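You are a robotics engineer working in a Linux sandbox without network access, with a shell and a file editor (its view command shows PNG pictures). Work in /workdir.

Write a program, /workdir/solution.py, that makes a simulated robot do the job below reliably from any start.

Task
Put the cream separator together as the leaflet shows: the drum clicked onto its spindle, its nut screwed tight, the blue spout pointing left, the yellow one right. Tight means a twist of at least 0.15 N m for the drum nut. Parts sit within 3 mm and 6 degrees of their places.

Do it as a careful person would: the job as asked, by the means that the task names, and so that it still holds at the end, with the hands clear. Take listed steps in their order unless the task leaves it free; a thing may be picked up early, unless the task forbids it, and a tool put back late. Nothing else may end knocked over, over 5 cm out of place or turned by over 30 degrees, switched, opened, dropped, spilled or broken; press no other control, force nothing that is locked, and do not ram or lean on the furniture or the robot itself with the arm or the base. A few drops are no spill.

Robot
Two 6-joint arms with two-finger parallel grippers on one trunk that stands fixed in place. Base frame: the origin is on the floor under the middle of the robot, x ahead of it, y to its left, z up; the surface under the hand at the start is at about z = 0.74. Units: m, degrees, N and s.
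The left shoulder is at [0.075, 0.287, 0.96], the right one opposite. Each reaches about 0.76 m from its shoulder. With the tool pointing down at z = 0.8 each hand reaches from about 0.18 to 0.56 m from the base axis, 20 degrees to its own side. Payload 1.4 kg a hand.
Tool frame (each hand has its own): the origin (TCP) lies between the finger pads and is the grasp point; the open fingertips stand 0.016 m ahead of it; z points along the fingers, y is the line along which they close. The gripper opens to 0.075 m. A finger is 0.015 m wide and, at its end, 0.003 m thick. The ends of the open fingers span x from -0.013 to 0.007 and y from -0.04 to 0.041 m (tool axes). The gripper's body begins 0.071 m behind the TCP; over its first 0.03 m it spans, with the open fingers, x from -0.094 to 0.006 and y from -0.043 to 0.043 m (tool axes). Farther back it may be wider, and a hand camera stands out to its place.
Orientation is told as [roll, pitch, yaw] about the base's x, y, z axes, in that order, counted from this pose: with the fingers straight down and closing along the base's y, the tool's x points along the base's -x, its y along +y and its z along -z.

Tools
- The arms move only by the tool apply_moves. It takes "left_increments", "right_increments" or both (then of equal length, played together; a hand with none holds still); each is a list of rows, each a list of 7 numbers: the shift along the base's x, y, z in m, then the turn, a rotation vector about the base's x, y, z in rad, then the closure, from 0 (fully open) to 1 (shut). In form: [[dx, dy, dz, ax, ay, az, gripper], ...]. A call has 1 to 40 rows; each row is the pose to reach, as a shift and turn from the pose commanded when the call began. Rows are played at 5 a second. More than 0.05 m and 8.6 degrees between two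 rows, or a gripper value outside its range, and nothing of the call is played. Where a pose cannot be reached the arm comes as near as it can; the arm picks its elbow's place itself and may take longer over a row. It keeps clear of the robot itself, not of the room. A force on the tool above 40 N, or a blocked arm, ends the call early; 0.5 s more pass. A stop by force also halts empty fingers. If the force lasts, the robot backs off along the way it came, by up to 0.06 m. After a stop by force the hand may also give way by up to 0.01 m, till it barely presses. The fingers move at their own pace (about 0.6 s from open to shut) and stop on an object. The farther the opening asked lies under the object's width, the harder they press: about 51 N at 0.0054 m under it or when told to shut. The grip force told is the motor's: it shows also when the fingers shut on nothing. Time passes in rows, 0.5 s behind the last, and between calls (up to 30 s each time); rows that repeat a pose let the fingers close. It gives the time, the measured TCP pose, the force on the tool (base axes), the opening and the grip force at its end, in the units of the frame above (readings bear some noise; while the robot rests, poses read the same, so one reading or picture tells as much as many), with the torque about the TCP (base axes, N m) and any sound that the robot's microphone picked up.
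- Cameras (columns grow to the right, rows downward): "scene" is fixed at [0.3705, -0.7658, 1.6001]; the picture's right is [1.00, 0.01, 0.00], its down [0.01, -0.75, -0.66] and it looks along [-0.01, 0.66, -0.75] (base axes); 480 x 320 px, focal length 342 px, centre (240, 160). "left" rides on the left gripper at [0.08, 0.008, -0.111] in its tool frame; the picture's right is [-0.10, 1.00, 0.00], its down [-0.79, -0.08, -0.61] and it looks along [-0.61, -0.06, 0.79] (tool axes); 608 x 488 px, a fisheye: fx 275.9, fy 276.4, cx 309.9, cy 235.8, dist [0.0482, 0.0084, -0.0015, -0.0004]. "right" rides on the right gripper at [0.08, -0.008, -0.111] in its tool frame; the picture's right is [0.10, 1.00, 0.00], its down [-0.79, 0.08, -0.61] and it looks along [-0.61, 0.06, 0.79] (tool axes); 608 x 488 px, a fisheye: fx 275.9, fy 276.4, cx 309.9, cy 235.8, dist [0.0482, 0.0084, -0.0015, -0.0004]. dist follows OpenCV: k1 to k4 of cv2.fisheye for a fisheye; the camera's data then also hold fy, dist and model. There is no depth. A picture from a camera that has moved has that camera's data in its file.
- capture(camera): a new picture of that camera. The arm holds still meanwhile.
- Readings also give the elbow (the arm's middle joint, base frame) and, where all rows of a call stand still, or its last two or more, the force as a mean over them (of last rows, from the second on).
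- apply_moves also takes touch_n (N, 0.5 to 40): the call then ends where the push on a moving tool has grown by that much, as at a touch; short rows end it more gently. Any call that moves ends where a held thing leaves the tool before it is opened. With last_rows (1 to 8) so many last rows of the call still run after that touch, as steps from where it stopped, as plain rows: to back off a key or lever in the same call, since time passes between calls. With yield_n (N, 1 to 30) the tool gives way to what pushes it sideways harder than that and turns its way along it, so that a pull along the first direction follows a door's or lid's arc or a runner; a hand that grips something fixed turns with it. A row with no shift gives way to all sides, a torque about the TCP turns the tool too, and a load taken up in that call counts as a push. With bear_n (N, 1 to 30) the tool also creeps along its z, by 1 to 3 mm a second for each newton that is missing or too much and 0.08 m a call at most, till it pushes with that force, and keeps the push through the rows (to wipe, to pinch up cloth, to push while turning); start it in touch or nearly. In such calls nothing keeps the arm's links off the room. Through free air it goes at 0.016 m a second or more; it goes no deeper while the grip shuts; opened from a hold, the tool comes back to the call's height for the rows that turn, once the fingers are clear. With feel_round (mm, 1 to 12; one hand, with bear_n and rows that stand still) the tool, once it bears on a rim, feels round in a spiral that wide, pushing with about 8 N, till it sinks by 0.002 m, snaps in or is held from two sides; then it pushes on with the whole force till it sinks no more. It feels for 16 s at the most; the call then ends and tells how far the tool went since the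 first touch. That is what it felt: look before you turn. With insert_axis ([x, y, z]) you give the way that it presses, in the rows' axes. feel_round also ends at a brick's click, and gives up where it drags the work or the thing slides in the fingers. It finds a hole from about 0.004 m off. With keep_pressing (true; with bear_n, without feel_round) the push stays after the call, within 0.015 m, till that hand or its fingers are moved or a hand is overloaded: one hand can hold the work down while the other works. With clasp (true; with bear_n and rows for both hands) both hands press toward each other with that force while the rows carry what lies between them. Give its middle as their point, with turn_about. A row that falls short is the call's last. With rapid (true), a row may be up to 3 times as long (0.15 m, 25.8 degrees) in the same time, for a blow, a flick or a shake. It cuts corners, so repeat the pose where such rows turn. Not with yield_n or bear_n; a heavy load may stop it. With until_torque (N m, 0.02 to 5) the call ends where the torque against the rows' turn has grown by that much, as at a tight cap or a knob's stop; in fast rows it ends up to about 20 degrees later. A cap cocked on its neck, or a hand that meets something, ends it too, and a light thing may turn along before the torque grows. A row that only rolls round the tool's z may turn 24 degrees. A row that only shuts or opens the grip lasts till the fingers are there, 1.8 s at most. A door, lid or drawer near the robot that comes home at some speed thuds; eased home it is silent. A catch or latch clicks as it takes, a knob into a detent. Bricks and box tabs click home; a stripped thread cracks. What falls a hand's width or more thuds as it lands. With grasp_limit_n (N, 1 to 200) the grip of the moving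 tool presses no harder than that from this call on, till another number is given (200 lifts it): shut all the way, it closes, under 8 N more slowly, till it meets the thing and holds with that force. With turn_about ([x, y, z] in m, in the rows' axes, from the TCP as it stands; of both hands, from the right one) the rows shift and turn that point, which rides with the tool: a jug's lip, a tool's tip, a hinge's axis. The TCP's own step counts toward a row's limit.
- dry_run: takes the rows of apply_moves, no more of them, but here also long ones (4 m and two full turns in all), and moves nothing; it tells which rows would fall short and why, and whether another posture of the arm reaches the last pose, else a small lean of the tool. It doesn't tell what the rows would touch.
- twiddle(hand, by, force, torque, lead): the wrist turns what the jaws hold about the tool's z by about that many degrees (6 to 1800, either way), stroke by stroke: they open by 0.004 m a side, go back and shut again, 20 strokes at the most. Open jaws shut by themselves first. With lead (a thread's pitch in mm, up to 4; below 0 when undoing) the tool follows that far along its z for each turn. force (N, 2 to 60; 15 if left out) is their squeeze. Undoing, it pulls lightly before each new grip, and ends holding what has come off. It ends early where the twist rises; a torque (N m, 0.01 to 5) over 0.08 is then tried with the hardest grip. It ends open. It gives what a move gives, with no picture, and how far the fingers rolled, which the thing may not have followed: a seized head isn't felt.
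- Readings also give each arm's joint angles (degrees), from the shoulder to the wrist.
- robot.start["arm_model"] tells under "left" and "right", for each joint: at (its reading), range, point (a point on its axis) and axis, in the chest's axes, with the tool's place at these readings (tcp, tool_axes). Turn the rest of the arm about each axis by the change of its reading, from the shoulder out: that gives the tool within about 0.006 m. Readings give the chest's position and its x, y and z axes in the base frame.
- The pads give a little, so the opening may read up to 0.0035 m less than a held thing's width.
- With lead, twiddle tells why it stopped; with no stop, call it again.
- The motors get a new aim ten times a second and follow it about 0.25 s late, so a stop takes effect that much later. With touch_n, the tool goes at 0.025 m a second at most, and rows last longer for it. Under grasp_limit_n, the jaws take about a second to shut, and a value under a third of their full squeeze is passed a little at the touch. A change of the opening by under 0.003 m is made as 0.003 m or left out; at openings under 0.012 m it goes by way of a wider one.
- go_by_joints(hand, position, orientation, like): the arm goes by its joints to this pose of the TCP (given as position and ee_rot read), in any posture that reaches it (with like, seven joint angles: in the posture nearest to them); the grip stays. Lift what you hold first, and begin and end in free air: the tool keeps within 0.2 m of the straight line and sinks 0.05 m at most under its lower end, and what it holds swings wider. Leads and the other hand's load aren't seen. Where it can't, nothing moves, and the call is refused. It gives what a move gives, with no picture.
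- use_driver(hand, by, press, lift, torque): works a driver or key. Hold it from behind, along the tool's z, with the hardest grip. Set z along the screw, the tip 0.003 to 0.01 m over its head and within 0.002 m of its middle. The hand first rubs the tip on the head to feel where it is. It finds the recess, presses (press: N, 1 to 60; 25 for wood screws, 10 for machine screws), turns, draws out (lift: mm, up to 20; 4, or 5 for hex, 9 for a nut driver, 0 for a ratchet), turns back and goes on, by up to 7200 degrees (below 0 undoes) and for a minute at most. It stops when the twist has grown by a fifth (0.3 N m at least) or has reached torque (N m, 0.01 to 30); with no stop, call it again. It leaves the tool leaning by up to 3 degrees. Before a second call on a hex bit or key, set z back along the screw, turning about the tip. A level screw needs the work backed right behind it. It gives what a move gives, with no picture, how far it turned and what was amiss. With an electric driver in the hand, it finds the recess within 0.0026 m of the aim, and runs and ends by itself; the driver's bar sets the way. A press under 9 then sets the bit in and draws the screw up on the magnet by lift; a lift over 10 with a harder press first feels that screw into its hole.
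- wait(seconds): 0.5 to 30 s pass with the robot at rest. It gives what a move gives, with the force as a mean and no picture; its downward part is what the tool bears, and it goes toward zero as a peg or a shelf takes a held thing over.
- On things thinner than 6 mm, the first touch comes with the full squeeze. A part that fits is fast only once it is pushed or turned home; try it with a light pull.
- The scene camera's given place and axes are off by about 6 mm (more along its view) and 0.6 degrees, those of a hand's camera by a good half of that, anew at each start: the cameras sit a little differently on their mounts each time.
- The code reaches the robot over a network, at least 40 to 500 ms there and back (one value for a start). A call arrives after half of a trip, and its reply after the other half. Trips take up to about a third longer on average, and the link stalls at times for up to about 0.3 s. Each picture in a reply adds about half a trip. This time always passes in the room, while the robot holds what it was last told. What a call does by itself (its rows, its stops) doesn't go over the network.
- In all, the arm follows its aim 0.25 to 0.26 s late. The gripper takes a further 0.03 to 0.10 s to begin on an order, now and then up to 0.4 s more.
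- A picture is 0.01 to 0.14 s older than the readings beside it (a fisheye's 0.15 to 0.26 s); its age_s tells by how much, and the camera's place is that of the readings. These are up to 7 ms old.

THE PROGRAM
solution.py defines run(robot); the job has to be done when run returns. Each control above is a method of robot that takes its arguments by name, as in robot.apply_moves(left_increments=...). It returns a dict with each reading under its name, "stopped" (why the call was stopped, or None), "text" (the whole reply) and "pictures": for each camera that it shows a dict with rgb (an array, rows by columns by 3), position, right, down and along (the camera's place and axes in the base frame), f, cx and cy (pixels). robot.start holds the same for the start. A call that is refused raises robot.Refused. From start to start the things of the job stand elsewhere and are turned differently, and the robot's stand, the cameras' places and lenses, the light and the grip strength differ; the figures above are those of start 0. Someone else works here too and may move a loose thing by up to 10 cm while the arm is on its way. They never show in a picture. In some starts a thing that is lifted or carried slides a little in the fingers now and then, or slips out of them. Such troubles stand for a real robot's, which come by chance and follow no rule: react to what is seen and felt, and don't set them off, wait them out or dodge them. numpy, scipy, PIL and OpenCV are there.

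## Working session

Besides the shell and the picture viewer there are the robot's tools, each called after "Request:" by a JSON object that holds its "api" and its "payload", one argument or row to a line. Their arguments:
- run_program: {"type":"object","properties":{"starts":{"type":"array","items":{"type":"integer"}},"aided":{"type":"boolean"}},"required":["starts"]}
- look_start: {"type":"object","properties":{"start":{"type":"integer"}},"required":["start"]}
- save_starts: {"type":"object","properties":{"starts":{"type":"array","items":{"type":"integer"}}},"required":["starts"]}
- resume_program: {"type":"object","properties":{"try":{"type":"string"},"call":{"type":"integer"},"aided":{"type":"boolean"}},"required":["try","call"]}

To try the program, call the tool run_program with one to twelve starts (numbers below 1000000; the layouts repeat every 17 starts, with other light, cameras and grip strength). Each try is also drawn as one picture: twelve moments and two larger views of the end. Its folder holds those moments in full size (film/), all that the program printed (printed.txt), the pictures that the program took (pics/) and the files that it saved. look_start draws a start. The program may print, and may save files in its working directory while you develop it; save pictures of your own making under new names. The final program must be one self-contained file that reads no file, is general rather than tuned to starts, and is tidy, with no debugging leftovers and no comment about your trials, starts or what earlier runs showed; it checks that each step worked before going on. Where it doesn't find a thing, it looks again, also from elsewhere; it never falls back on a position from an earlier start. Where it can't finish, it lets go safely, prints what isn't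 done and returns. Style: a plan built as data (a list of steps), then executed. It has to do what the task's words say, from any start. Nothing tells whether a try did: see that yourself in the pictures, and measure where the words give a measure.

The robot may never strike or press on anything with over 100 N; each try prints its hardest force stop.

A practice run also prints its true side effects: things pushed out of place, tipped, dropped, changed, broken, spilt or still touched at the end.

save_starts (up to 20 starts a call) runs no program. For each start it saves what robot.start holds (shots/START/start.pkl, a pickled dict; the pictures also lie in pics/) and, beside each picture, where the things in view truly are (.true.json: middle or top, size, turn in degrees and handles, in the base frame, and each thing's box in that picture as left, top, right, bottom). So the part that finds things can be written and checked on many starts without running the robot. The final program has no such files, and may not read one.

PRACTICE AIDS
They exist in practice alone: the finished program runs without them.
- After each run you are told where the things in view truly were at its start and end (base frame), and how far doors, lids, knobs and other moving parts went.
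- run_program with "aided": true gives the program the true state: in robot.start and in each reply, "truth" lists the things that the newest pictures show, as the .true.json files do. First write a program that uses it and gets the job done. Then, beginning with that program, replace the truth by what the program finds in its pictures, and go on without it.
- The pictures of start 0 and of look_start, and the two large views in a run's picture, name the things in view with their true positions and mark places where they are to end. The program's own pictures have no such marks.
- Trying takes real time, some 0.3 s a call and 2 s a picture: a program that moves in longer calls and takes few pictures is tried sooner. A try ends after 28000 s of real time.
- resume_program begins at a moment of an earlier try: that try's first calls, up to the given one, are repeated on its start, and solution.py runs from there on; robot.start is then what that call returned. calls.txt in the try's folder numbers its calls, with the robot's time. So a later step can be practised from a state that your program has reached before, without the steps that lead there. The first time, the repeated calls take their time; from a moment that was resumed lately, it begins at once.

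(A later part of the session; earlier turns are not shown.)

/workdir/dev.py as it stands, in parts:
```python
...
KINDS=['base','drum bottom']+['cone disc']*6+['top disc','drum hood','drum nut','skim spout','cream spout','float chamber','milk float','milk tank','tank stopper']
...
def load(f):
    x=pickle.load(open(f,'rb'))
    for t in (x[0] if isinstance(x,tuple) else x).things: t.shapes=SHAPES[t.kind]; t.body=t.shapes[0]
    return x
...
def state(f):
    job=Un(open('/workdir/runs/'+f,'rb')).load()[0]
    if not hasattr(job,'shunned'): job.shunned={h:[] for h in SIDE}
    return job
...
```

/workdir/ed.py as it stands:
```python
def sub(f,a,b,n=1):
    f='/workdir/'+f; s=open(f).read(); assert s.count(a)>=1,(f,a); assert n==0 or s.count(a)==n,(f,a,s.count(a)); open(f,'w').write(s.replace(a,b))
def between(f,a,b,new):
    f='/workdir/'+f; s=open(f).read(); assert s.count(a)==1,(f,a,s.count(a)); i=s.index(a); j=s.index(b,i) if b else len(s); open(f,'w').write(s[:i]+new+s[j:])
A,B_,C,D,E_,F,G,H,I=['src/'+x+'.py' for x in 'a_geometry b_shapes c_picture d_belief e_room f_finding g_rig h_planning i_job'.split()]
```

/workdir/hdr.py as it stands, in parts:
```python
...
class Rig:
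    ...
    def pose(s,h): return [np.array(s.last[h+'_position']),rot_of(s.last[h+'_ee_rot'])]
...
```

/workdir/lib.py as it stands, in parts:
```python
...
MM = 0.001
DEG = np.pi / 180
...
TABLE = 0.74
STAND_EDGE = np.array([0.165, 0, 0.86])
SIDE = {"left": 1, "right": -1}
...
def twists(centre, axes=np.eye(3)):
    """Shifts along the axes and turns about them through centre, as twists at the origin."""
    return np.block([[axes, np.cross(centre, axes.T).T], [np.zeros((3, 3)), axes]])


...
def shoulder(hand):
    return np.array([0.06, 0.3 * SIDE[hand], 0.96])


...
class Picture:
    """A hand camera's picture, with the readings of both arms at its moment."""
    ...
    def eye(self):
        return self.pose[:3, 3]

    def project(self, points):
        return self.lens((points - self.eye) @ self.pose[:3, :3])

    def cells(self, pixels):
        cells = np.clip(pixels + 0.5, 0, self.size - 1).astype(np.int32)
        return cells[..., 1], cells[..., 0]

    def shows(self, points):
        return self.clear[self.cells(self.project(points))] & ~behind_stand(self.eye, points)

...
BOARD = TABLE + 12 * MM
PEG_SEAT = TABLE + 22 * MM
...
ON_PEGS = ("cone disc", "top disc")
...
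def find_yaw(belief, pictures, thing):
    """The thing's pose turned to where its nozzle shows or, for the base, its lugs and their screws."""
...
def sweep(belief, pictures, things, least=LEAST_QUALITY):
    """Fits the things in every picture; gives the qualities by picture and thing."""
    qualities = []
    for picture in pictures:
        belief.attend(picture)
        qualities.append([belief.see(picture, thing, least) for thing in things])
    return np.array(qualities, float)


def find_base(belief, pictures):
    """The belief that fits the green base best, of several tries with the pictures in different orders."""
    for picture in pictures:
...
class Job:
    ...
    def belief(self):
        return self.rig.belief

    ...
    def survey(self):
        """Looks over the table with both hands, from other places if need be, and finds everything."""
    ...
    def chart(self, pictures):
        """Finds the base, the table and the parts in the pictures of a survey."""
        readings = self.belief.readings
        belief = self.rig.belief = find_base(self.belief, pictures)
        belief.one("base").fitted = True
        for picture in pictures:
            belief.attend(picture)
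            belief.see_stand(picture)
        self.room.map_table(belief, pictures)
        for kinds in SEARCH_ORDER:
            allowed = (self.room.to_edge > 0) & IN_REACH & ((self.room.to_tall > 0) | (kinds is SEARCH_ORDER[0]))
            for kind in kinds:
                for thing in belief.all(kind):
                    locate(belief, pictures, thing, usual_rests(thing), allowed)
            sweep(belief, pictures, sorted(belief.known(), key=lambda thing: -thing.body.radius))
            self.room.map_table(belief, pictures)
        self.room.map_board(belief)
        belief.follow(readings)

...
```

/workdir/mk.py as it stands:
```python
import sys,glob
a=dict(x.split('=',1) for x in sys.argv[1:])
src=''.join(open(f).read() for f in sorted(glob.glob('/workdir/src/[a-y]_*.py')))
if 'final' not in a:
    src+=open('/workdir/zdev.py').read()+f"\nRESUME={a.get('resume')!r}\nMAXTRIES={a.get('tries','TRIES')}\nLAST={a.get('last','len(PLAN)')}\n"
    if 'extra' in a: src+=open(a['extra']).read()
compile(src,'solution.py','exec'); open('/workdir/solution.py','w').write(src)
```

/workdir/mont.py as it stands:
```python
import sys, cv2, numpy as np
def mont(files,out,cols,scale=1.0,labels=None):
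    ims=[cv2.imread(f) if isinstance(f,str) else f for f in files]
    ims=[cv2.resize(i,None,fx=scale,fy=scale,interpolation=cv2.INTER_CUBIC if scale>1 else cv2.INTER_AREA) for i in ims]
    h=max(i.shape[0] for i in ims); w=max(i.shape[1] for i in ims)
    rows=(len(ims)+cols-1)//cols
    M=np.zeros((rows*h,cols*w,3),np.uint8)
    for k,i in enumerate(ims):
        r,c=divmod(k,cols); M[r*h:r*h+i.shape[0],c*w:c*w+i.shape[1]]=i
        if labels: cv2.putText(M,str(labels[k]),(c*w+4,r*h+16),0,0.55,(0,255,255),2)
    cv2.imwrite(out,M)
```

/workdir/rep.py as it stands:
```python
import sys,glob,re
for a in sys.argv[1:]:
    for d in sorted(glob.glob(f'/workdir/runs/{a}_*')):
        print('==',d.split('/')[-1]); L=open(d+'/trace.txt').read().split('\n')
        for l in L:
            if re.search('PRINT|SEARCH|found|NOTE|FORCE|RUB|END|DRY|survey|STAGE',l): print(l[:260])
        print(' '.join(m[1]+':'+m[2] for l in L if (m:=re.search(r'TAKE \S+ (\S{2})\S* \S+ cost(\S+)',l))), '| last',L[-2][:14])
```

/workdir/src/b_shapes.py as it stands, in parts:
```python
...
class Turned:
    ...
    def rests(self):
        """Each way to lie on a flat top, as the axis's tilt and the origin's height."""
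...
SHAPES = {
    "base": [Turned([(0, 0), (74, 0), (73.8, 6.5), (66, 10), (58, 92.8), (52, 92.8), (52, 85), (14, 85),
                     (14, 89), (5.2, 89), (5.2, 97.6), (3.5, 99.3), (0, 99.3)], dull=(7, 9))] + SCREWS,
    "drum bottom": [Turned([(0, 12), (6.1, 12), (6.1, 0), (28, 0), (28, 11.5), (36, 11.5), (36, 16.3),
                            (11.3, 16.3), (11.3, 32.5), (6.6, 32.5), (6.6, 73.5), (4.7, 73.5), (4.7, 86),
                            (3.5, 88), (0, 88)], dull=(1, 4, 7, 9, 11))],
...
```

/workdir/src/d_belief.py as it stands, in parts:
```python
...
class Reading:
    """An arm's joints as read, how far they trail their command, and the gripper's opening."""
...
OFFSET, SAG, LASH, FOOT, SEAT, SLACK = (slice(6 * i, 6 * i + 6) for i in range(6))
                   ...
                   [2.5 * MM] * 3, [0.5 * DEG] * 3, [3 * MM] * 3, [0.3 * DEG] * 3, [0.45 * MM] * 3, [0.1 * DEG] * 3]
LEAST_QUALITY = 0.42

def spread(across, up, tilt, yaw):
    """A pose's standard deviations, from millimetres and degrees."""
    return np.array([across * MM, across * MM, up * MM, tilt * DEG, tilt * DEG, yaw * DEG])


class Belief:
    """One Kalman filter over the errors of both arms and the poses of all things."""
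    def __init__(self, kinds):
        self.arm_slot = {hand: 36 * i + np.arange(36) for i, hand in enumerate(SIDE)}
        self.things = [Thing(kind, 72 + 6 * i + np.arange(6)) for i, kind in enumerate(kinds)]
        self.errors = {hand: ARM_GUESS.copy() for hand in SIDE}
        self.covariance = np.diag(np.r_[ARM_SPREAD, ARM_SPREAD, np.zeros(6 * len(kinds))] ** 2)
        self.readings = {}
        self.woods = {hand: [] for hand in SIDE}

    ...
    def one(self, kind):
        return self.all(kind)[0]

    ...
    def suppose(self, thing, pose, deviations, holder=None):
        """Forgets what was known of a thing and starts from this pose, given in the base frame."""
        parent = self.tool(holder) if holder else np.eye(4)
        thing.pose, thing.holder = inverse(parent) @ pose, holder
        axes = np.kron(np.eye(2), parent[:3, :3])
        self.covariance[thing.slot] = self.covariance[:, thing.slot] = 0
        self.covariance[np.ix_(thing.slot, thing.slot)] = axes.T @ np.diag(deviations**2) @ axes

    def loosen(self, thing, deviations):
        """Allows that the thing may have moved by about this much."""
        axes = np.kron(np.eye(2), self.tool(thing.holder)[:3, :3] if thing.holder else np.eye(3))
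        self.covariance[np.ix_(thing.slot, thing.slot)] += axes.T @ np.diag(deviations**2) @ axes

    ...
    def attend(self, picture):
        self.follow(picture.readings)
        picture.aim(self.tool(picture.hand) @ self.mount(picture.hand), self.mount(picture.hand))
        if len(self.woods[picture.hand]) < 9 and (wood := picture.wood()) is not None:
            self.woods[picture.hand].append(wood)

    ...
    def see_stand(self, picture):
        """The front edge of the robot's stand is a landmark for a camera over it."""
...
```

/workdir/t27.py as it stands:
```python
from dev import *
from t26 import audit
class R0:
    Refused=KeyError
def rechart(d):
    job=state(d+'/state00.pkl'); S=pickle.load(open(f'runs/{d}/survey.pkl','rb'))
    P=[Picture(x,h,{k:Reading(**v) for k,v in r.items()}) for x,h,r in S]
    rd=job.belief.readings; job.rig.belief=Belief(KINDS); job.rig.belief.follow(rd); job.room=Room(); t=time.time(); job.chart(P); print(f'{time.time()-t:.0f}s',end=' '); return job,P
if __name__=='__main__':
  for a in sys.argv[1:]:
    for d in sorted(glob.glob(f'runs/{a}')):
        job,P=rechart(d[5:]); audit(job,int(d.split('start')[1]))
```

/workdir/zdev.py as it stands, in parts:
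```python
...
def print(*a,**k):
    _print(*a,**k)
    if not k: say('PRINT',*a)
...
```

```bash
cd /workdir; python3 - <<'E'
from ed import *
between(I,'def usual_rests(thing):','class Job:','''def leaning(thing):
    """How a thing rests with one side on the board's edge, as a tilt and its origin's height."""
    tilt = np.arctan2(BOARD - TABLE, 1.6 * thing.body.radius)
    return tilt, TABLE + thing.body.radius * np.sin(tilt)


def usual_rests(thing):
    """How a thing may rest before anyone has touched it."""
    if thing.kind in ON_PEGS:
        return [(0, PEG_SEAT)]
    if thing.kind == "tank stopper":
        return [(0, BOARD)]
    if thing.kind == "drum nut":
        return [(0, TABLE), (0, BOARD), leaning(thing)]
    return [(tilt, TABLE + height) for tilt, height in thing.body.rests()
            if tilt == 0 or thing.kind == "drum bottom" and 100 * DEG < tilt < 130 * DEG]


def all_rests(thing):
    """Every way in which a thing may have come to lie."""
    return sorted({*usual_rests(thing), leaning(thing),
                   *((tilt, floor + height) for floor in (TABLE, BOARD) for tilt, height in thing.body.rests())})


''')
E
(python3 t27.py 039_start12 039_start9 039_start10 039_start11 > o1.txt &  python3 t27.py 039_start13 039_start14 039_start15 039_start16 > o2.txt; wait); cat o1.txt o2.txt
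```

```text
31s 12 base [356.51  81.16] yaw0.4 frame [2.18 0.98 0.14] 0.4 []
31s 9 base [362.98  -6.41] yaw2.8 frame [12.72 12.37  0.16] 3.0 [('skim spout', [0.0, 0.0, -0.0], 0, 4)]
31s 10 base [341.84  30.42] yaw0.6 frame [-12.23  -0.04   0.14] 0.7 []
31s 11 base [358.  -17.2] yaw-0.1 frame [3.35 2.66 0.12] 0.2 []
33s 13 base [402.4  132.64] yaw-0.1 frame [-2.63  2.37  0.13] -0.0 []
33s 14 base [357.21  31.26] yaw0.3 frame [2.87 1.03 0.14] 0.4 []
32s 15 base [402.84  27.  ] yaw-0.0 frame [-2.19 -3.27  0.15] 0.0 []
29s 16 base [399.67 134.24] yaw0.1 frame [-5.22  3.74  0.17] 0.2 []
```

```bash
cd /workdir; cat > t28.py <<'E'
from dev import *
ims=[]
for s in (9,10):
    d=f'039_start{s}'
    job=state(d+'/state00.pkl'); S=pickle.load(open(f'runs/{d}/survey.pkl','rb')); B=job.belief
    P=[Picture(x,h,{k:Reading(**v) for k,v in r.items()}) for x,h,r in S]
    for i,p in enumerate(P):
        B.attend(p)
        if p.eye[0]<0.2:
            pts=STAND_EDGE + np.linspace(-0.25, 0.25, 120)[:, None] * Y
            ok=p.shows(pts); print(s,i,p.eye,ok.sum(), p.clear[p.cells(p.project(pts))].sum())
            im=np.ascontiguousarray(p.rgb[...,::-1]).copy()
            for u,v in p.project(pts[::3]): cv2.circle(im,(int(u),int(v)),1,(255,0,255),-1)
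            ims.append(im)
cv2.imwrite('v/a.png',np.vstack([np.hstack(ims[i:i+3]) for i in range(0,6,3)]))
E
python3 t28.py
```

```text
9 0 [0.19 0.32 1.12] 86 86
9 1 [0.15 0.17 1.11] 120 120
9 9 [ 0.19 -0.31  1.11] 62 62
9 10 [ 0.14 -0.14  1.1 ] 120 120
9 13 [ 0.2  -0.02  1.06] 43 43
10 0 [0.19 0.31 1.11] 73 73
10 1 [0.14 0.15 1.1 ] 120 120
10 9 [ 0.18 -0.31  1.12] 83 83
10 10 [ 0.14 -0.15  1.11] 120 120
```

View /workdir/v/a.png

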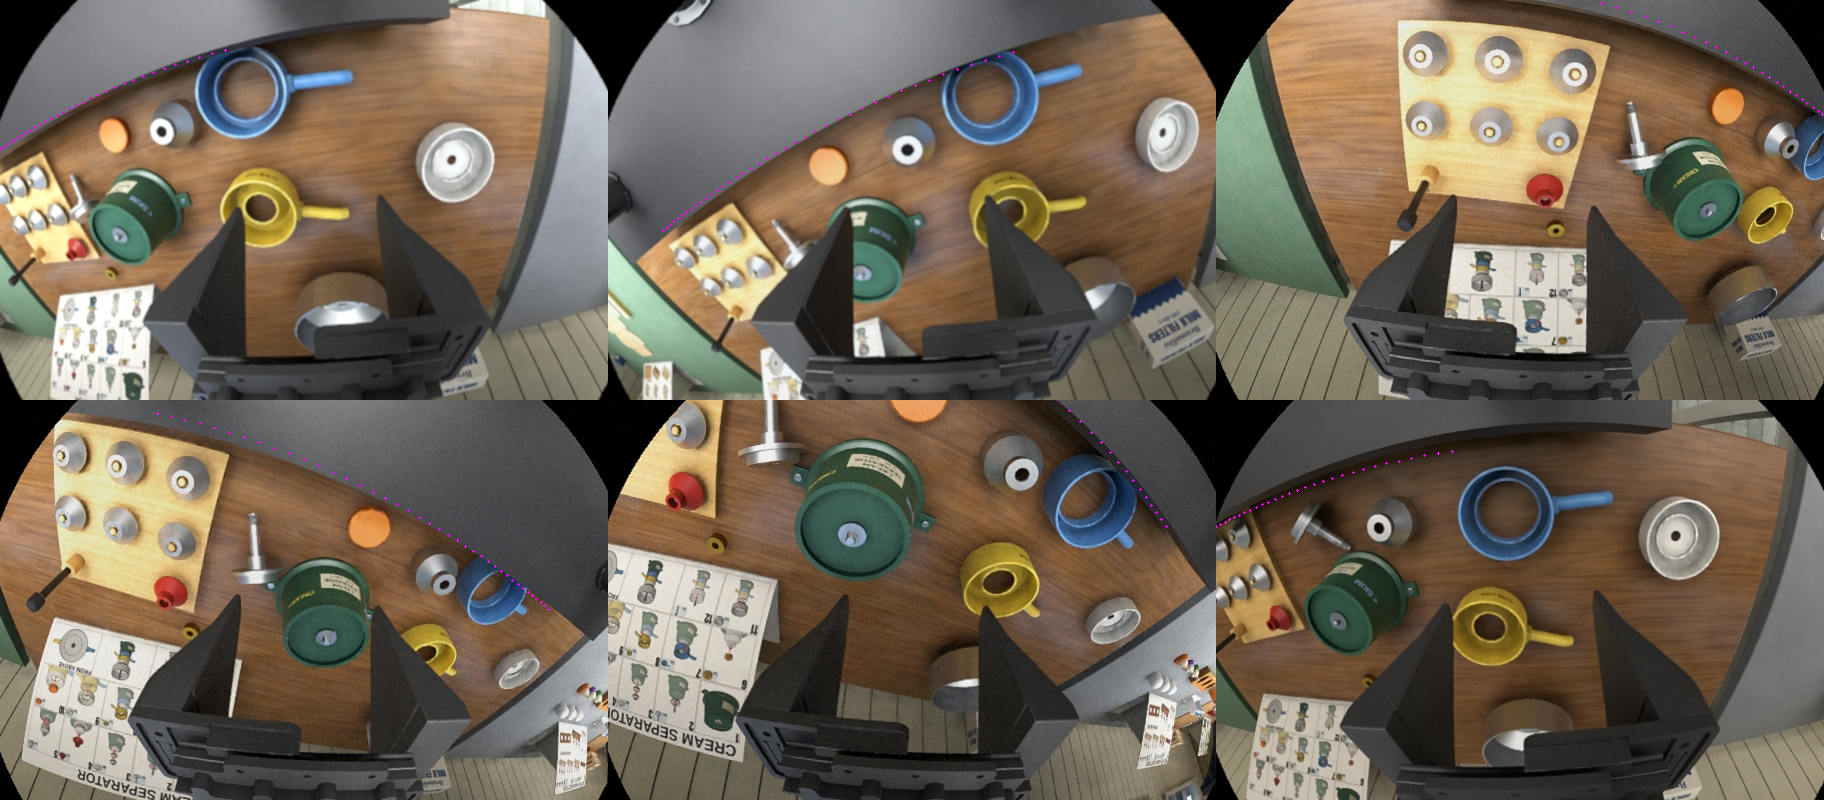

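```bash
cd /workdir; cat > t28.py <<'E'
from dev import *
f0=lib.fit_outline
def f(p,o,c,cov):
    s=f0(p,o,c,cov)
    if ON and s: print('   q',round(s.quality,2),'surprise',round(s.surprise,1),s.count,np.sqrt(np.diag(cov))*([1000]*3+[1/DEG]*3), (cov@np.linalg.solve(np.eye(6)+s.information@cov,s.pull))*([1000]*3+[1/DEG]*3))
    return s
lib.fit_outline=f
for s in (9,10,11,16):
    d=f'039_start{s}'; ON=0
    S=pickle.load(open(f'runs/{d}/survey.pkl','rb'))
    P=[Picture(x,h,{k:Reading(**v) for k,v in r.items()}) for x,h,r in S]
    B=find_base(Belief(KINDS),P); ON=1; print(s,B.one('base').pose[:3,3]*1000)
    for p in P: B.attend(p); B.see_stand(p)
    print(s,B.one('base').pose[:3,3]*1000)
E
python3 t28.py
```

```text
9 [362.24  -6.63 740.  ]
   q 0.93 surprise 4.3 120 [2.65 2.38 0.85 0.18 0.18 0.48] [ 4.42 -1.13  0.07 -0.07  0.04  2.08]
   q 0.85 surprise 5.2 120 [1.01 2.02 0.84 0.18 0.17 0.43] [-0.02 -0.12  0.21 -0.06 -0.05  2.07]
9 [362.24  -6.63 740.  ]
10 [343.06  30.48 740.  ]
   q 0.21 surprise 2.6 120 [2.87 2.3  0.83 0.18 0.17 0.53] [-7.16  1.97 -0.07 -0.01  0.04 -0.46]
   q 0.31 surprise 5.2 120 [2.62 2.36 0.84 0.18 0.18 0.49] [-13.3   -4.19  -0.15   0.04   0.11   0.55]
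10 [343.06  30.48 740.  ]
11 [359.94 -17.18 740.  ]
   q 0.9 surprise 0.9 120 [2.63 2.38 0.83 0.18 0.17 0.49] [ 2.27 -0.64  0.03 -0.   -0.01  0.34]
   q 0.87 surprise 0.4 120 [0.99 2.03 0.84 0.18 0.17 0.45] [ 0.3   0.01  0.01 -0.   -0.01  0.04]
11 [359.94 -17.18 740.  ]
16 [402.31 136.06 740.  ]
   q 0.78 surprise 1.9 120 [3.05 2.27 0.91 0.18 0.17 0.55] [ 5.79 -1.24  0.05 -0.   -0.01  0.82]
   q 0.77 surprise 1.2 120 [1.11 2.04 0.96 0.19 0.18 0.35] [ 0.3  -0.07  0.02 -0.03 -0.01  0.42]
16 [402.31 136.06 740.  ]
```

```bash
cd /workdir; python3 - <<'E'
from ed import *
sub(D,'''        self.readings = {}
        self.woods''','''        feet = np.concatenate([slot[FOOT] for slot in self.arm_slot.values()])
        trunk = np.vstack([np.linalg.inv(twists(shoulder(hand))) * TRUNK_SPREAD for hand in SIDE])
        self.covariance[np.ix_(feet, feet)] += trunk @ trunk.T
        self.readings = {}
        self.woods''')
sub(D,'LEAST_QUALITY = 0.42','TRUNK_SPREAD = np.array([7 * MM, 0, 0, 0, 0, 1.5 * DEG])\nLEAST_QUALITY = 0.42')
sub(F,'''        belief.attend(picture)
    belief.suppose(base, find_yaw(belief, pictures, base), spread(1, 0.1, 0.05, 2))
    base.shapes = SHAPES["base"]
''','''        belief.attend(picture)
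        belief.see_stand(picture)
    for picture in pictures:
        belief.attend(picture)
    base.pose, base.shapes, base.fitted = find_yaw(belief, pictures, base), SHAPES["base"], True
    belief.loosen(base, spread(0, 0, 0, 2))
''')
sub(I,'''        belief.one("base").fitted = True
        for picture in pictures:
            belief.attend(picture)
            belief.see_stand(picture)
''','')
E
(python3 t27.py 039_start12 039_start9 039_start10 039_start11 > o1.txt &  python3 t27.py 039_start13 039_start14 039_start15 039_start16 > o2.txt; wait); cat o1.txt o2.txt
```

```text
32s 12 base [357.71  76.74] yaw0.1 frame [ 2.58 -3.4   0.14] 0.0 []
31s 9 base [357.34 -23.86] yaw-0.1 frame [ 2.56 -3.91  0.17] 0.1 []
31s 10 base [357.24  27.48] yaw0.0 frame [ 2.22 -2.87  0.14] 0.1 []
32s 11 base [357.59 -17.7 ] yaw-0.2 frame [2.8  2.14 0.12] 0.1 []
35s 13 base [401.32 131.47] yaw-0.0 frame [-3.49  1.29  0.12] 0.1 []
33s 14 base [357.39  26.46] yaw0.0 frame [ 2.49 -3.78  0.15] 0.1 []
31s 15 base [402.07  28.56] yaw0.1 frame [-2.8  -1.71  0.16] 0.1 []
30s 16 base [399.16 131.4 ] yaw0.0 frame [-5.88  0.96  0.17] 0.1 []
```

```bash
cd /workdir; python3 mk.py last=0
```

```text
(no output)
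```

Request:
{"api": "run_program", "payload": {
  "starts": [0,1,2,3,4,5,6,7,8]
}}

```text
start 0: the program ran to its end; ended at 97 s after 41 calls; force stops 0; side effects: none; picture: runs/040_start0/film.png
truly, at the start (base frame, m): cone disc middle [0.255, -0.142, 0.771], turned -91.0 degrees; cone disc middle [0.253, -0.23, 0.771], turned -91.0 degrees; cone disc middle [0.252, -0.318, 0.771], turned -91.0 degrees; cone disc middle [0.343, -0.144, 0.771], turned -91.0 degrees; cone disc middle [0.341, -0.232, 0.771], turned -91.0 degrees; cone disc middle [0.34, -0.32, 0.771], turned -91.0 degrees; top disc middle [0.431, -0.145, 0.777], turned -91.0 degrees; drum hood middle [0.281, 0.127, 0.769], turned 82.0 degrees; skim spout middle [0.282, 0.287, 0.765], turned 91.0 degrees; cream spout middle [0.423, 0.311, 0.765], turned 93.0 degrees; float chamber middle [0.503, 0.524, 0.758], turned 24.0 degrees; milk float middle [0.524, 0.069, 0.748], turned -125.0 degrees; milk tank middle [0.603, 0.228, 0.79], turned -100.0 degrees; tank stopper middle [0.428, -0.321, 0.813], turned -91.0 degrees; drum bottom middle [0.3, -0.002, 0.762], turned -9.0 degrees; drum nut middle [0.512, -0.134, 0.746], turned -156.0 degrees
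truly, at the end (base frame, m): cone disc middle [0.255, -0.142, 0.771], turned -91.0 degrees; cone disc middle [0.253, -0.23, 0.771], turned -91.0 degrees; cone disc middle [0.252, -0.318, 0.771], turned -91.0 degrees; cone disc middle [0.343, -0.144, 0.771], turned -91.0 degrees; cone disc middle [0.341, -0.232, 0.771], turned -91.0 degrees; cone disc middle [0.34, -0.32, 0.771], turned -91.0 degrees; top disc middle [0.431, -0.145, 0.777], turned -91.0 degrees; drum hood middle [0.281, 0.127, 0.769], turned 82.0 degrees; skim spout middle [0.282, 0.287, 0.765], turned 91.0 degrees; cream spout middle [0.423, 0.311, 0.765], turned 93.0 degrees; float chamber middle [0.503, 0.524, 0.758], turned 24.0 degrees; milk float middle [0.524, 0.069, 0.748], turned -125.0 degrees; milk tank middle [0.603, 0.228, 0.79], turned -100.0 degrees; tank stopper middle [0.428, -0.321, 0.813], turned -91.0 degrees; drum bottom middle [0.3, -0.002, 0.762], turned -9.0 degrees; drum nut middle [0.512, -0.134, 0.746], turned -156.0 degrees

start 1: the program ran to its end; ended at 92 s after 41 calls; force stops 0; side effects: none; picture: runs/040_start1/film.png
truly, at the start (base frame, m): cone disc middle [0.374, -0.136, 0.771], turned -92.0 degrees; cone disc middle [0.371, -0.224, 0.771], turned -92.0 degrees; cone disc middle [0.368, -0.312, 0.771], turned -92.0 degrees; cone disc middle [0.462, -0.139, 0.771], turned -92.0 degrees; cone disc middle [0.459, -0.227, 0.771], turned -92.0 degrees; cone disc middle [0.456, -0.315, 0.771], turned -92.0 degrees; top disc middle [0.55, -0.142, 0.777], turned -92.0 degrees; drum hood middle [0.33, 0.14, 0.769], turned -90.0 degrees; skim spout middle [0.335, 0.297, 0.765], turned 90.0 degrees; cream spout middle [0.48, 0.289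, 0.765], turned 90.0 degrees; float chamber middle [0.481, 0.475, 0.758], turned -89.0 degrees; milk float middle [0.347, 0.063, 0.748], turned 90.0 degrees; milk tank middle [0.668, 0.198, 0.79], turned -32.0 degrees; tank stopper middle [0.544, -0.318, 0.813], turned -92.0 degrees; drum bottom middle [0.331, -0.028, 0.784], turned -92.0 degrees; drum nut middle [0.575, 0.003, 0.746], turned -129.0 degrees
truly, at the end (base frame, m): cone disc middle [0.374, -0.136, 0.771], turned -92.0 degrees; cone disc middle [0.371, -0.224, 0.771], turned -92.0 degrees; cone disc middle [0.368, -0.312, 0.771], turned -92.0 degrees; cone disc middle [0.462, -0.139, 0.771], turned -92.0 degrees; cone disc middle [0.459, -0.227, 0.771], turned -92.0 degrees; cone disc middle [0.456, -0.315, 0.771], turned -92.0 degrees; top disc middle [0.55, -0.142, 0.777], turned -92.0 degrees; drum hood middle [0.33, 0.14, 0.769], turned -90.0 degrees; skim spout middle [0.335, 0.297, 0.765], turned 90.0 degrees; cream spout middle [0.48, 0.289, 0.765], turned 90.0 degrees; float chamber middle [0.481, 0.475, 0.758], turned -89.0 degrees; milk float middle [0.347, 0.063, 0.748], turned 90.0 degrees; milk tank middle [0.668, 0.198, 0.79], turned -32.0 degrees; tank stopper middle [0.544, -0.318, 0.813], turned -92.0 degrees; drum bottom middle [0.331, -0.028, 0.784], turned -92.0 degrees; drum nut middle [0.575, 0.003, 0.746], turned -129.0 degrees

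start 2: the program ran to its end; ended at 101 s after 41 calls; force stops 0; side effects: none; picture: runs/040_start2/film.png
truly, at the start (base frame, m): cone disc middle [0.23, -0.248, 0.771], turned -78.0 degrees; cone disc middle [0.249, -0.334, 0.771], turned -78.0 degrees; cone disc middle [0.268, -0.42, 0.771], turned -78.0 degrees; cone disc middle [0.316, -0.229, 0.771], turned -78.0 degrees; cone disc middle [0.335, -0.315, 0.771], turned -78.0 degrees; cone disc middle [0.354, -0.401, 0.771], turned -78.0 degrees; top disc middle [0.402, -0.21, 0.777], turned -78.0 degrees; drum hood middle [0.455, -0.019, 0.769], turned -156.0 degrees; skim spout middle [0.234, 0.207, 0.765], turned 89.0 degrees; cream spout middle [0.397, 0.27, 0.765], turned 92.0 degrees; float chamber middle [0.41, 0.458, 0.758], turned 168.0 degrees; milk float middle [0.191, -0.004, 0.748], turned -85.0 degrees; milk tank middle [0.625, 0.27, 0.79], turned 131.0 degrees; tank stopper middle [0.44, -0.382, 0.813], turned -78.0 degrees; drum bottom middle [0.215, -0.091, 0.784], turned -90.0 degrees; drum nut middle [0.488, -0.128, 0.746], turned -175.0 degrees
truly, at the end (base frame, m): cone disc middle [0.23, -0.248, 0.771], turned -78.0 degrees; cone disc middle [0.249, -0.334, 0.771], turned -78.0 degrees; cone disc middle [0.268, -0.42, 0.771], turned -78.0 degrees; cone disc middle [0.316, -0.229, 0.771], turned -78.0 degrees; cone disc middle [0.335, -0.315, 0.771], turned -78.0 degrees; cone disc middle [0.354, -0.401, 0.771], turned -78.0 degrees; top disc middle [0.402, -0.21, 0.777], turned -78.0 degrees; drum hood middle [0.455, -0.019, 0.769], turned -156.0 degrees; skim spout middle [0.234, 0.207, 0.765], turned 89.0 degrees; cream spout middle [0.397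, 0.27, 0.765], turned 92.0 degrees; float chamber middle [0.41, 0.458, 0.758], turned 168.0 degrees; milk float middle [0.191, -0.004, 0.748], turned -85.0 degrees; milk tank middle [0.625, 0.27, 0.79], turned 131.0 degrees; tank stopper middle [0.44, -0.382, 0.813], turned -78.0 degrees; drum bottom middle [0.215, -0.091, 0.784], turned -90.0 degrees; drum nut middle [0.488, -0.128, 0.746], turned -175.0 degrees

start 3: the program ran to its end; ended at 91 s after 41 calls; force stops 0; side effects: none; picture: runs/040_start3/film.png
truly, at the start (base frame, m): cone disc middle [0.287, -0.182, 0.771], turned -90.0 degrees; cone disc middle [0.287, -0.27, 0.771], turned -90.0 degrees; cone disc middle [0.287, -0.358, 0.771], turned -90.0 degrees; cone disc middle [0.375, -0.182, 0.771], turned -90.0 degrees; cone disc middle [0.375, -0.27, 0.771], turned -90.0 degrees; cone disc middle [0.375, -0.358, 0.771], turned -90.0 degrees; top disc middle [0.463, -0.182, 0.777], turned -90.0 degrees; drum hood middle [0.626, 0.1, 0.769], turned 57.0 degrees; skim spout middle [0.269, 0.261, 0.765], turned 85.0 degrees; cream spout middle [0.455, 0.169, 0.765], turned -83.0 degrees; float chamber middle [0.321, 0.521, 0.758], turned -83.0 degrees; milk float middle [0.272, 0.07, 0.748], turned -168.0 degrees; milk tank middle [0.586, 0.412, 0.79], turned 75.0 degrees; tank stopper middle [0.463, -0.358, 0.813], turned -90.0 degrees; drum bottom middle [0.467, -0.1, 0.762], turned -57.0 degrees; drum nut middle [0.551, -0.268, 0.746], turned -148.0 degrees
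truly, at the end (base frame, m): cone disc middle [0.287, -0.182, 0.771], turned -90.0 degrees; cone disc middle [0.287, -0.27, 0.771], turned -90.0 degrees; cone disc middle [0.287, -0.358, 0.771], turned -90.0 degrees; cone disc middle [0.375, -0.182, 0.771], turned -90.0 degrees; cone disc middle [0.375, -0.27, 0.771], turned -90.0 degrees; cone disc middle [0.375, -0.358, 0.771], turned -90.0 degrees; top disc middle [0.463, -0.182, 0.777], turned -90.0 degrees; drum hood middle [0.626, 0.1, 0.769], turned 57.0 degrees; skim spout middle [0.269, 0.261, 0.765], turned 85.0 degrees; cream spout middle [0.455, 0.169, 0.765], turned -83.0 degrees; float chamber middle [0.321, 0.521, 0.758], turned -83.0 degrees; milk float middle [0.272, 0.07, 0.748], turned -168.0 degrees; milk tank middle [0.586, 0.412, 0.79], turned 75.0 degrees; tank stopper middle [0.463, -0.358, 0.813], turned -90.0 degrees; drum bottom middle [0.467, -0.1, 0.762], turned -57.0 degrees; drum nut middle [0.551, -0.268, 0.746], turned -148.0 degrees

start 4: the program ran to its end; ended at 94 s after 41 calls; force stops 0; side effects: none; picture: runs/040_start4/film.png
truly, at the start (base frame, m): cone disc middle [0.28, -0.207, 0.771], turned -87.0 degrees; cone disc middle [0.284, -0.295, 0.771], turned -87.0 degrees; cone disc middle [0.288, -0.383, 0.771], turned -87.0 degrees; cone disc middle [0.368, -0.203, 0.771], turned -87.0 degrees; cone disc middle [0.372, -0.291, 0.771], turned -87.0 degrees; cone disc middle [0.376, -0.379, 0.771], turned -87.0 degrees; top disc middle [0.456, -0.199, 0.777], turned -87.0 degrees; drum hood middle [0.307, 0.133, 0.769], turned -143.0 degrees; skim spout middle [0.277, 0.325, 0.765], turned 88.0 degrees; cream spout middle [0.451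, 0.234, 0.765], turned -100.0 degrees; float chamber middle [0.439, 0.422, 0.758], turned 80.0 degrees; milk float middle [0.515, 0.061, 0.748], turned 149.0 degrees; milk tank middle [0.68, 0.254, 0.79], turned 67.0 degrees; tank stopper middle [0.464, -0.375, 0.813], turned -87.0 degrees; drum bottom middle [0.291, 0.038, 0.762], turned 91.0 degrees; drum nut middle [0.448, -0.092, 0.746], turned -177.0 degrees
truly, at the end (base frame, m): cone disc middle [0.28, -0.207, 0.771], turned -87.0 degrees; cone disc middle [0.284, -0.295, 0.771], turned -87.0 degrees; cone disc middle [0.288, -0.383, 0.771], turned -87.0 degrees; cone disc middle [0.368, -0.203, 0.771], turned -87.0 degrees; cone disc middle [0.372, -0.291, 0.771], turned -87.0 degrees; cone disc middle [0.376, -0.379, 0.771], turned -87.0 degrees; top disc middle [0.456, -0.199, 0.777], turned -87.0 degrees; drum hood middle [0.307, 0.133, 0.769], turned -143.0 degrees; skim spout middle [0.277, 0.325, 0.765], turned 88.0 degrees; cream spout middle [0.451, 0.234, 0.765], turned -100.0 degrees; float chamber middle [0.439, 0.422, 0.758], turned 80.0 degrees; milk float middle [0.515, 0.061, 0.748], turned 149.0 degrees; milk tank middle [0.68, 0.254, 0.79], turned 67.0 degrees; tank stopper middle [0.464, -0.375, 0.813], turned -87.0 degrees; drum bottom middle [0.291, 0.038, 0.762], turned 91.0 degrees; drum nut middle [0.448, -0.092, 0.746], turned -177.0 degrees

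start 5: the program ran to its end; ended at 90 s after 41 calls; force stops 0; side effects: none; picture: runs/040_start5/film.png
truly, at the start (base frame, m): cone disc middle [0.298, -0.256, 0.771], turned -93.0 degrees; cone disc middle [0.293, -0.343, 0.771], turned -93.0 degrees; cone disc middle [0.289, -0.431, 0.771], turned -93.0 degrees; cone disc middle [0.386, -0.26, 0.771], turned -93.0 degrees; cone disc middle [0.381, -0.348, 0.771], turned -93.0 degrees; cone disc middle [0.377, -0.436, 0.771], turned -93.0 degrees; top disc middle [0.473, -0.264, 0.777], turned -93.0 degrees; drum hood middle [0.492, -0.129, 0.769], turned -165.0 degrees; skim spout middle [0.286, 0.24, 0.765], turned 78.0 degrees; cream spout middle [0.461, 0.233, 0.765], turned 104.0 degrees; float chamber middle [0.379, 0.463, 0.758], turned -166.0 degrees; milk float middle [0.293, -0.122, 0.748], turned -49.0 degrees; milk tank middle [0.671, 0.135, 0.79], turned 154.0 degrees; tank stopper middle [0.465, -0.44, 0.813], turned -93.0 degrees; drum bottom middle [0.319, 0.073, 0.762], turned 2.0 degrees; drum nut middle [0.403, -0.147, 0.746], turned 95.0 degrees
truly, at the end (base frame, m): cone disc middle [0.298, -0.256, 0.771], turned -93.0 degrees; cone disc middle [0.293, -0.343, 0.771], turned -93.0 degrees; cone disc middle [0.289, -0.431, 0.771], turned -93.0 degrees; cone disc middle [0.386, -0.26, 0.771], turned -93.0 degrees; cone disc middle [0.381, -0.348, 0.771], turned -93.0 degrees; cone disc middle [0.377, -0.436, 0.771], turned -93.0 degrees; top disc middle [0.473, -0.264, 0.777], turned -93.0 degrees; drum hood middle [0.492, -0.129, 0.769], turned -165.0 degrees; skim spout middle [0.286, 0.24, 0.765], turned 78.0 degrees; cream spout middle [0.461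, 0.233, 0.765], turned 104.0 degrees; float chamber middle [0.379, 0.463, 0.758], turned -166.0 degrees; milk float middle [0.293, -0.122, 0.748], turned -49.0 degrees; milk tank middle [0.671, 0.135, 0.79], turned 154.0 degrees; tank stopper middle [0.465, -0.44, 0.813], turned -93.0 degrees; drum bottom middle [0.319, 0.073, 0.762], turned 2.0 degrees; drum nut middle [0.403, -0.147, 0.746], turned 95.0 degrees

start 6: the program ran to its end; ended at 105 s after 41 calls; force stops 0; side effects: none; picture: runs/040_start6/film.png
truly, at the start (base frame, m): cone disc middle [0.328, -0.198, 0.771], turned -100.0 degrees; cone disc middle [0.313, -0.285, 0.771], turned -100.0 degrees; cone disc middle [0.297, -0.371, 0.771], turned -100.0 degrees; cone disc middle [0.414, -0.213, 0.771], turned -100.0 degrees; cone disc middle [0.399, -0.3, 0.771], turned -100.0 degrees; cone disc middle [0.384, -0.387, 0.771], turned -100.0 degrees; top disc middle [0.501, -0.229, 0.777], turned -100.0 degrees; drum hood middle [0.266, 0.139, 0.769], turned -64.0 degrees; skim spout middle [0.283, 0.427, 0.765], turned 80.0 degrees; cream spout middle [0.464, 0.209, 0.765], turned 105.0 degrees; float chamber middle [0.566, 0.42, 0.758], turned -70.0 degrees; milk float middle [0.304, 0.041, 0.748], turned 17.0 degrees; milk tank middle [0.662, 0.092, 0.79], turned -86.0 degrees; tank stopper middle [0.471, -0.402, 0.813], turned -100.0 degrees; drum bottom middle [0.321, -0.077, 0.784], turned -71.0 degrees; drum nut middle [0.527, 0.053, 0.746], turned -11.0 degrees
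truly, at the end (base frame, m): cone disc middle [0.328, -0.198, 0.771], turned -100.0 degrees; cone disc middle [0.313, -0.285, 0.771], turned -100.0 degrees; cone disc middle [0.297, -0.371, 0.771], turned -100.0 degrees; cone disc middle [0.414, -0.213, 0.771], turned -100.0 degrees; cone disc middle [0.399, -0.3, 0.771], turned -100.0 degrees; cone disc middle [0.384, -0.387, 0.771], turned -100.0 degrees; top disc middle [0.501, -0.229, 0.777], turned -100.0 degrees; drum hood middle [0.266, 0.139, 0.769], turned -64.0 degrees; skim spout middle [0.283, 0.427, 0.765], turned 80.0 degrees; cream spout middle [0.464, 0.209, 0.765], turned 105.0 degrees; float chamber middle [0.566, 0.42, 0.758], turned -70.0 degrees; milk float middle [0.304, 0.041, 0.748], turned 17.0 degrees; milk tank middle [0.662, 0.092, 0.79], turned -86.0 degrees; tank stopper middle [0.471, -0.402, 0.813], turned -100.0 degrees; drum bottom middle [0.321, -0.077, 0.784], turned -71.0 degrees; drum nut middle [0.527, 0.053, 0.746], turned -11.0 degrees

start 7: the program ran to its end; ended at 101 s after 41 calls; force stops 0; side effects: none; picture: runs/040_start7/film.png
truly, at the start (base frame, m): cone disc middle [0.213, -0.161, 0.771], turned -92.0 degrees; cone disc middle [0.21, -0.248, 0.771], turned -92.0 degrees; cone disc middle [0.207, -0.336, 0.771], turned -92.0 degrees; cone disc middle [0.301, -0.164, 0.771], turned -92.0 degrees; cone disc middle [0.298, -0.252, 0.771], turned -92.0 degrees; cone disc middle [0.295, -0.34, 0.771], turned -92.0 degrees; top disc middle [0.389, -0.167, 0.777], turned -92.0 degrees; drum hood middle [0.44, -0.052, 0.769], turned -151.0 degrees; skim spout middle [0.236, 0.412, 0.765], turned 93.0 degrees; cream spout middle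 [0.383, 0.293, 0.765], turned 100.0 degrees; float chamber middle [0.466, 0.478, 0.758], turned -86.0 degrees; milk float middle [0.231, 0.145, 0.748], turned 93.0 degrees; milk tank middle [0.604, 0.292, 0.79], turned -68.0 degrees; tank stopper middle [0.383, -0.343, 0.813], turned -92.0 degrees; drum bottom middle [0.32, -0.02, 0.762], turned -39.0 degrees; drum nut middle [0.495, -0.182, 0.746], turned -153.0 degrees
truly, at the end (base frame, m): cone disc middle [0.213, -0.161, 0.771], turned -92.0 degrees; cone disc middle [0.21, -0.248, 0.771], turned -92.0 degrees; cone disc middle [0.207, -0.336, 0.771], turned -92.0 degrees; cone disc middle [0.301, -0.164, 0.771], turned -92.0 degrees; cone disc middle [0.298, -0.252, 0.771], turned -92.0 degrees; cone disc middle [0.295, -0.34, 0.771], turned -92.0 degrees; top disc middle [0.389, -0.167, 0.777], turned -92.0 degrees; skim spout middle [0.236, 0.412, 0.765], turned 93.0 degrees; cream spout middle [0.383, 0.293, 0.765], turned 100.0 degrees; float chamber middle [0.466, 0.478, 0.758], turned -86.0 degrees; milk float middle [0.231, 0.145, 0.748], turned 93.0 degrees; milk tank middle [0.604, 0.292, 0.79], turned -68.0 degrees; tank stopper middle [0.383, -0.343, 0.813], turned -92.0 degrees; drum bottom middle [0.32, -0.02, 0.762], turned -39.0 degrees; drum nut middle [0.495, -0.182, 0.746], turned -153.0 degrees; drying board middle [0.298, -0.252, 0.762], turned -92.0 degrees

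start 8: the program ran to its end; ended at 99 s after 41 calls; force stops 0; side effects: none; picture: runs/040_start8/film.png
truly, at the start (base frame, m): cone disc middle [0.397, -0.216, 0.771], turned -85.0 degrees; cone disc middle [0.405, -0.304, 0.771], turned -85.0 degrees; cone disc middle [0.414, -0.392, 0.771], turned -85.0 degrees; cone disc middle [0.485, -0.208, 0.771], turned -85.0 degrees; cone disc middle [0.493, -0.296, 0.771], turned -85.0 degrees; cone disc middle [0.501, -0.383, 0.771], turned -85.0 degrees; top disc middle [0.572, -0.2, 0.777], turned -85.0 degrees; drum hood middle [0.394, 0.039, 0.769], turned 41.0 degrees; skim spout middle [0.384, 0.247, 0.765], turned 86.0 degrees; cream spout middle [0.526, 0.143, 0.765], turned -91.0 degrees; float chamber middle [0.486, 0.47, 0.758], turned -17.0 degrees; milk float middle [0.406, -0.065, 0.748], turned 93.0 degrees; milk tank middle [0.708, 0.257, 0.79], turned -91.0 degrees; tank stopper middle [0.589, -0.375, 0.813], turned -85.0 degrees; drum bottom middle [0.649, -0.057, 0.762], turned -19.0 degrees; drum nut middle [0.676, -0.255, 0.746], turned 36.0 degrees
truly, at the end (base frame, m): cone disc middle [0.397, -0.216, 0.771], turned -85.0 degrees; cone disc middle [0.405, -0.304, 0.771], turned -85.0 degrees; cone disc middle [0.414, -0.392, 0.771], turned -85.0 degrees; cone disc middle [0.485, -0.208, 0.771], turned -85.0 degrees; cone disc middle [0.493, -0.296, 0.771], turned -85.0 degrees; cone disc middle [0.501, -0.383, 0.771], turned -85.0 degrees; top disc middle [0.572, -0.2, 0.777], turned -85.0 degrees; drum hood middle [0.394, 0.039, 0.769], turned 41.0 degrees; skim spout middle [0.384, 0.247, 0.765], turned 86.0 degrees; cream spout middle [0.526,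 0.143, 0.765], turned -91.0 degrees; float chamber middle [0.486, 0.47, 0.758], turned -17.0 degrees; milk tank middle [0.708, 0.257, 0.79], turned -91.0 degrees; tank stopper middle [0.589, -0.375, 0.813], turned -85.0 degrees; drum bottom middle [0.649, -0.057, 0.762], turned -19.0 degrees; drum nut middle [0.676, -0.255, 0.746], turned 36.0 degrees
```

```bash
cd /workdir; python3 t26.py 040; python3 rep.py 040 | grep -v "^ |" | cut -c1-150
```

```text
0 base [399.18  81.73] yaw0.1 frame [-5.78  1.44  0.18] 0.1 []
1 base [458.08  81.97] yaw0.1 frame [2.98 1.95 0.15] 0.1 []
2 base [357.21  33.19] yaw-0.0 frame [2.57 2.93 0.16] 0.1 []
3 base [402.53  31.82] yaw-0.3 frame [-2.46  1.42  0.15] -0.0 []
4 base [401.27  30.55] yaw-0.0 frame [-3.55  0.28  0.12] 0.0 []
5 base [399.6  -20.01] yaw1.4 frame [-5.37 -0.38  0.14] 0.0 []
6 base [397.4   30.08] yaw-0.0 frame [-7.63 -0.29  0.09] 0.0 []
7 base [357.46  79.75] yaw-0.1 frame [ 2.56 -0.63  0.18] 0.0 []
8 base [507.95 -21.5 ] yaw0.1 frame [ 2.79 -1.47  0.2 ] 0.0 []
== 040_start0
[41 97] survey [399.2  81.7 739.9] []
== 040_start1
[41 92] survey [458.1  82.  739.9] []
== 040_start2
[41 101] survey [357.2  33.2 739.9] []
== 040_start3
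[41 91] survey [402.5  31.8 740. ] []
== 040_start4
[41 94] survey [401.3  30.6 740. ] []
== 040_start5
[41 90] survey [399.6 -20.  740. ] []
== 040_start6
[41 105] survey [397.4  30.1 740. ] []
== 040_start7
[41 101] survey [357.5  79.8 739.9] []
== 040_start8
[41 99] survey [507.9 -21.5 739.9] []
```

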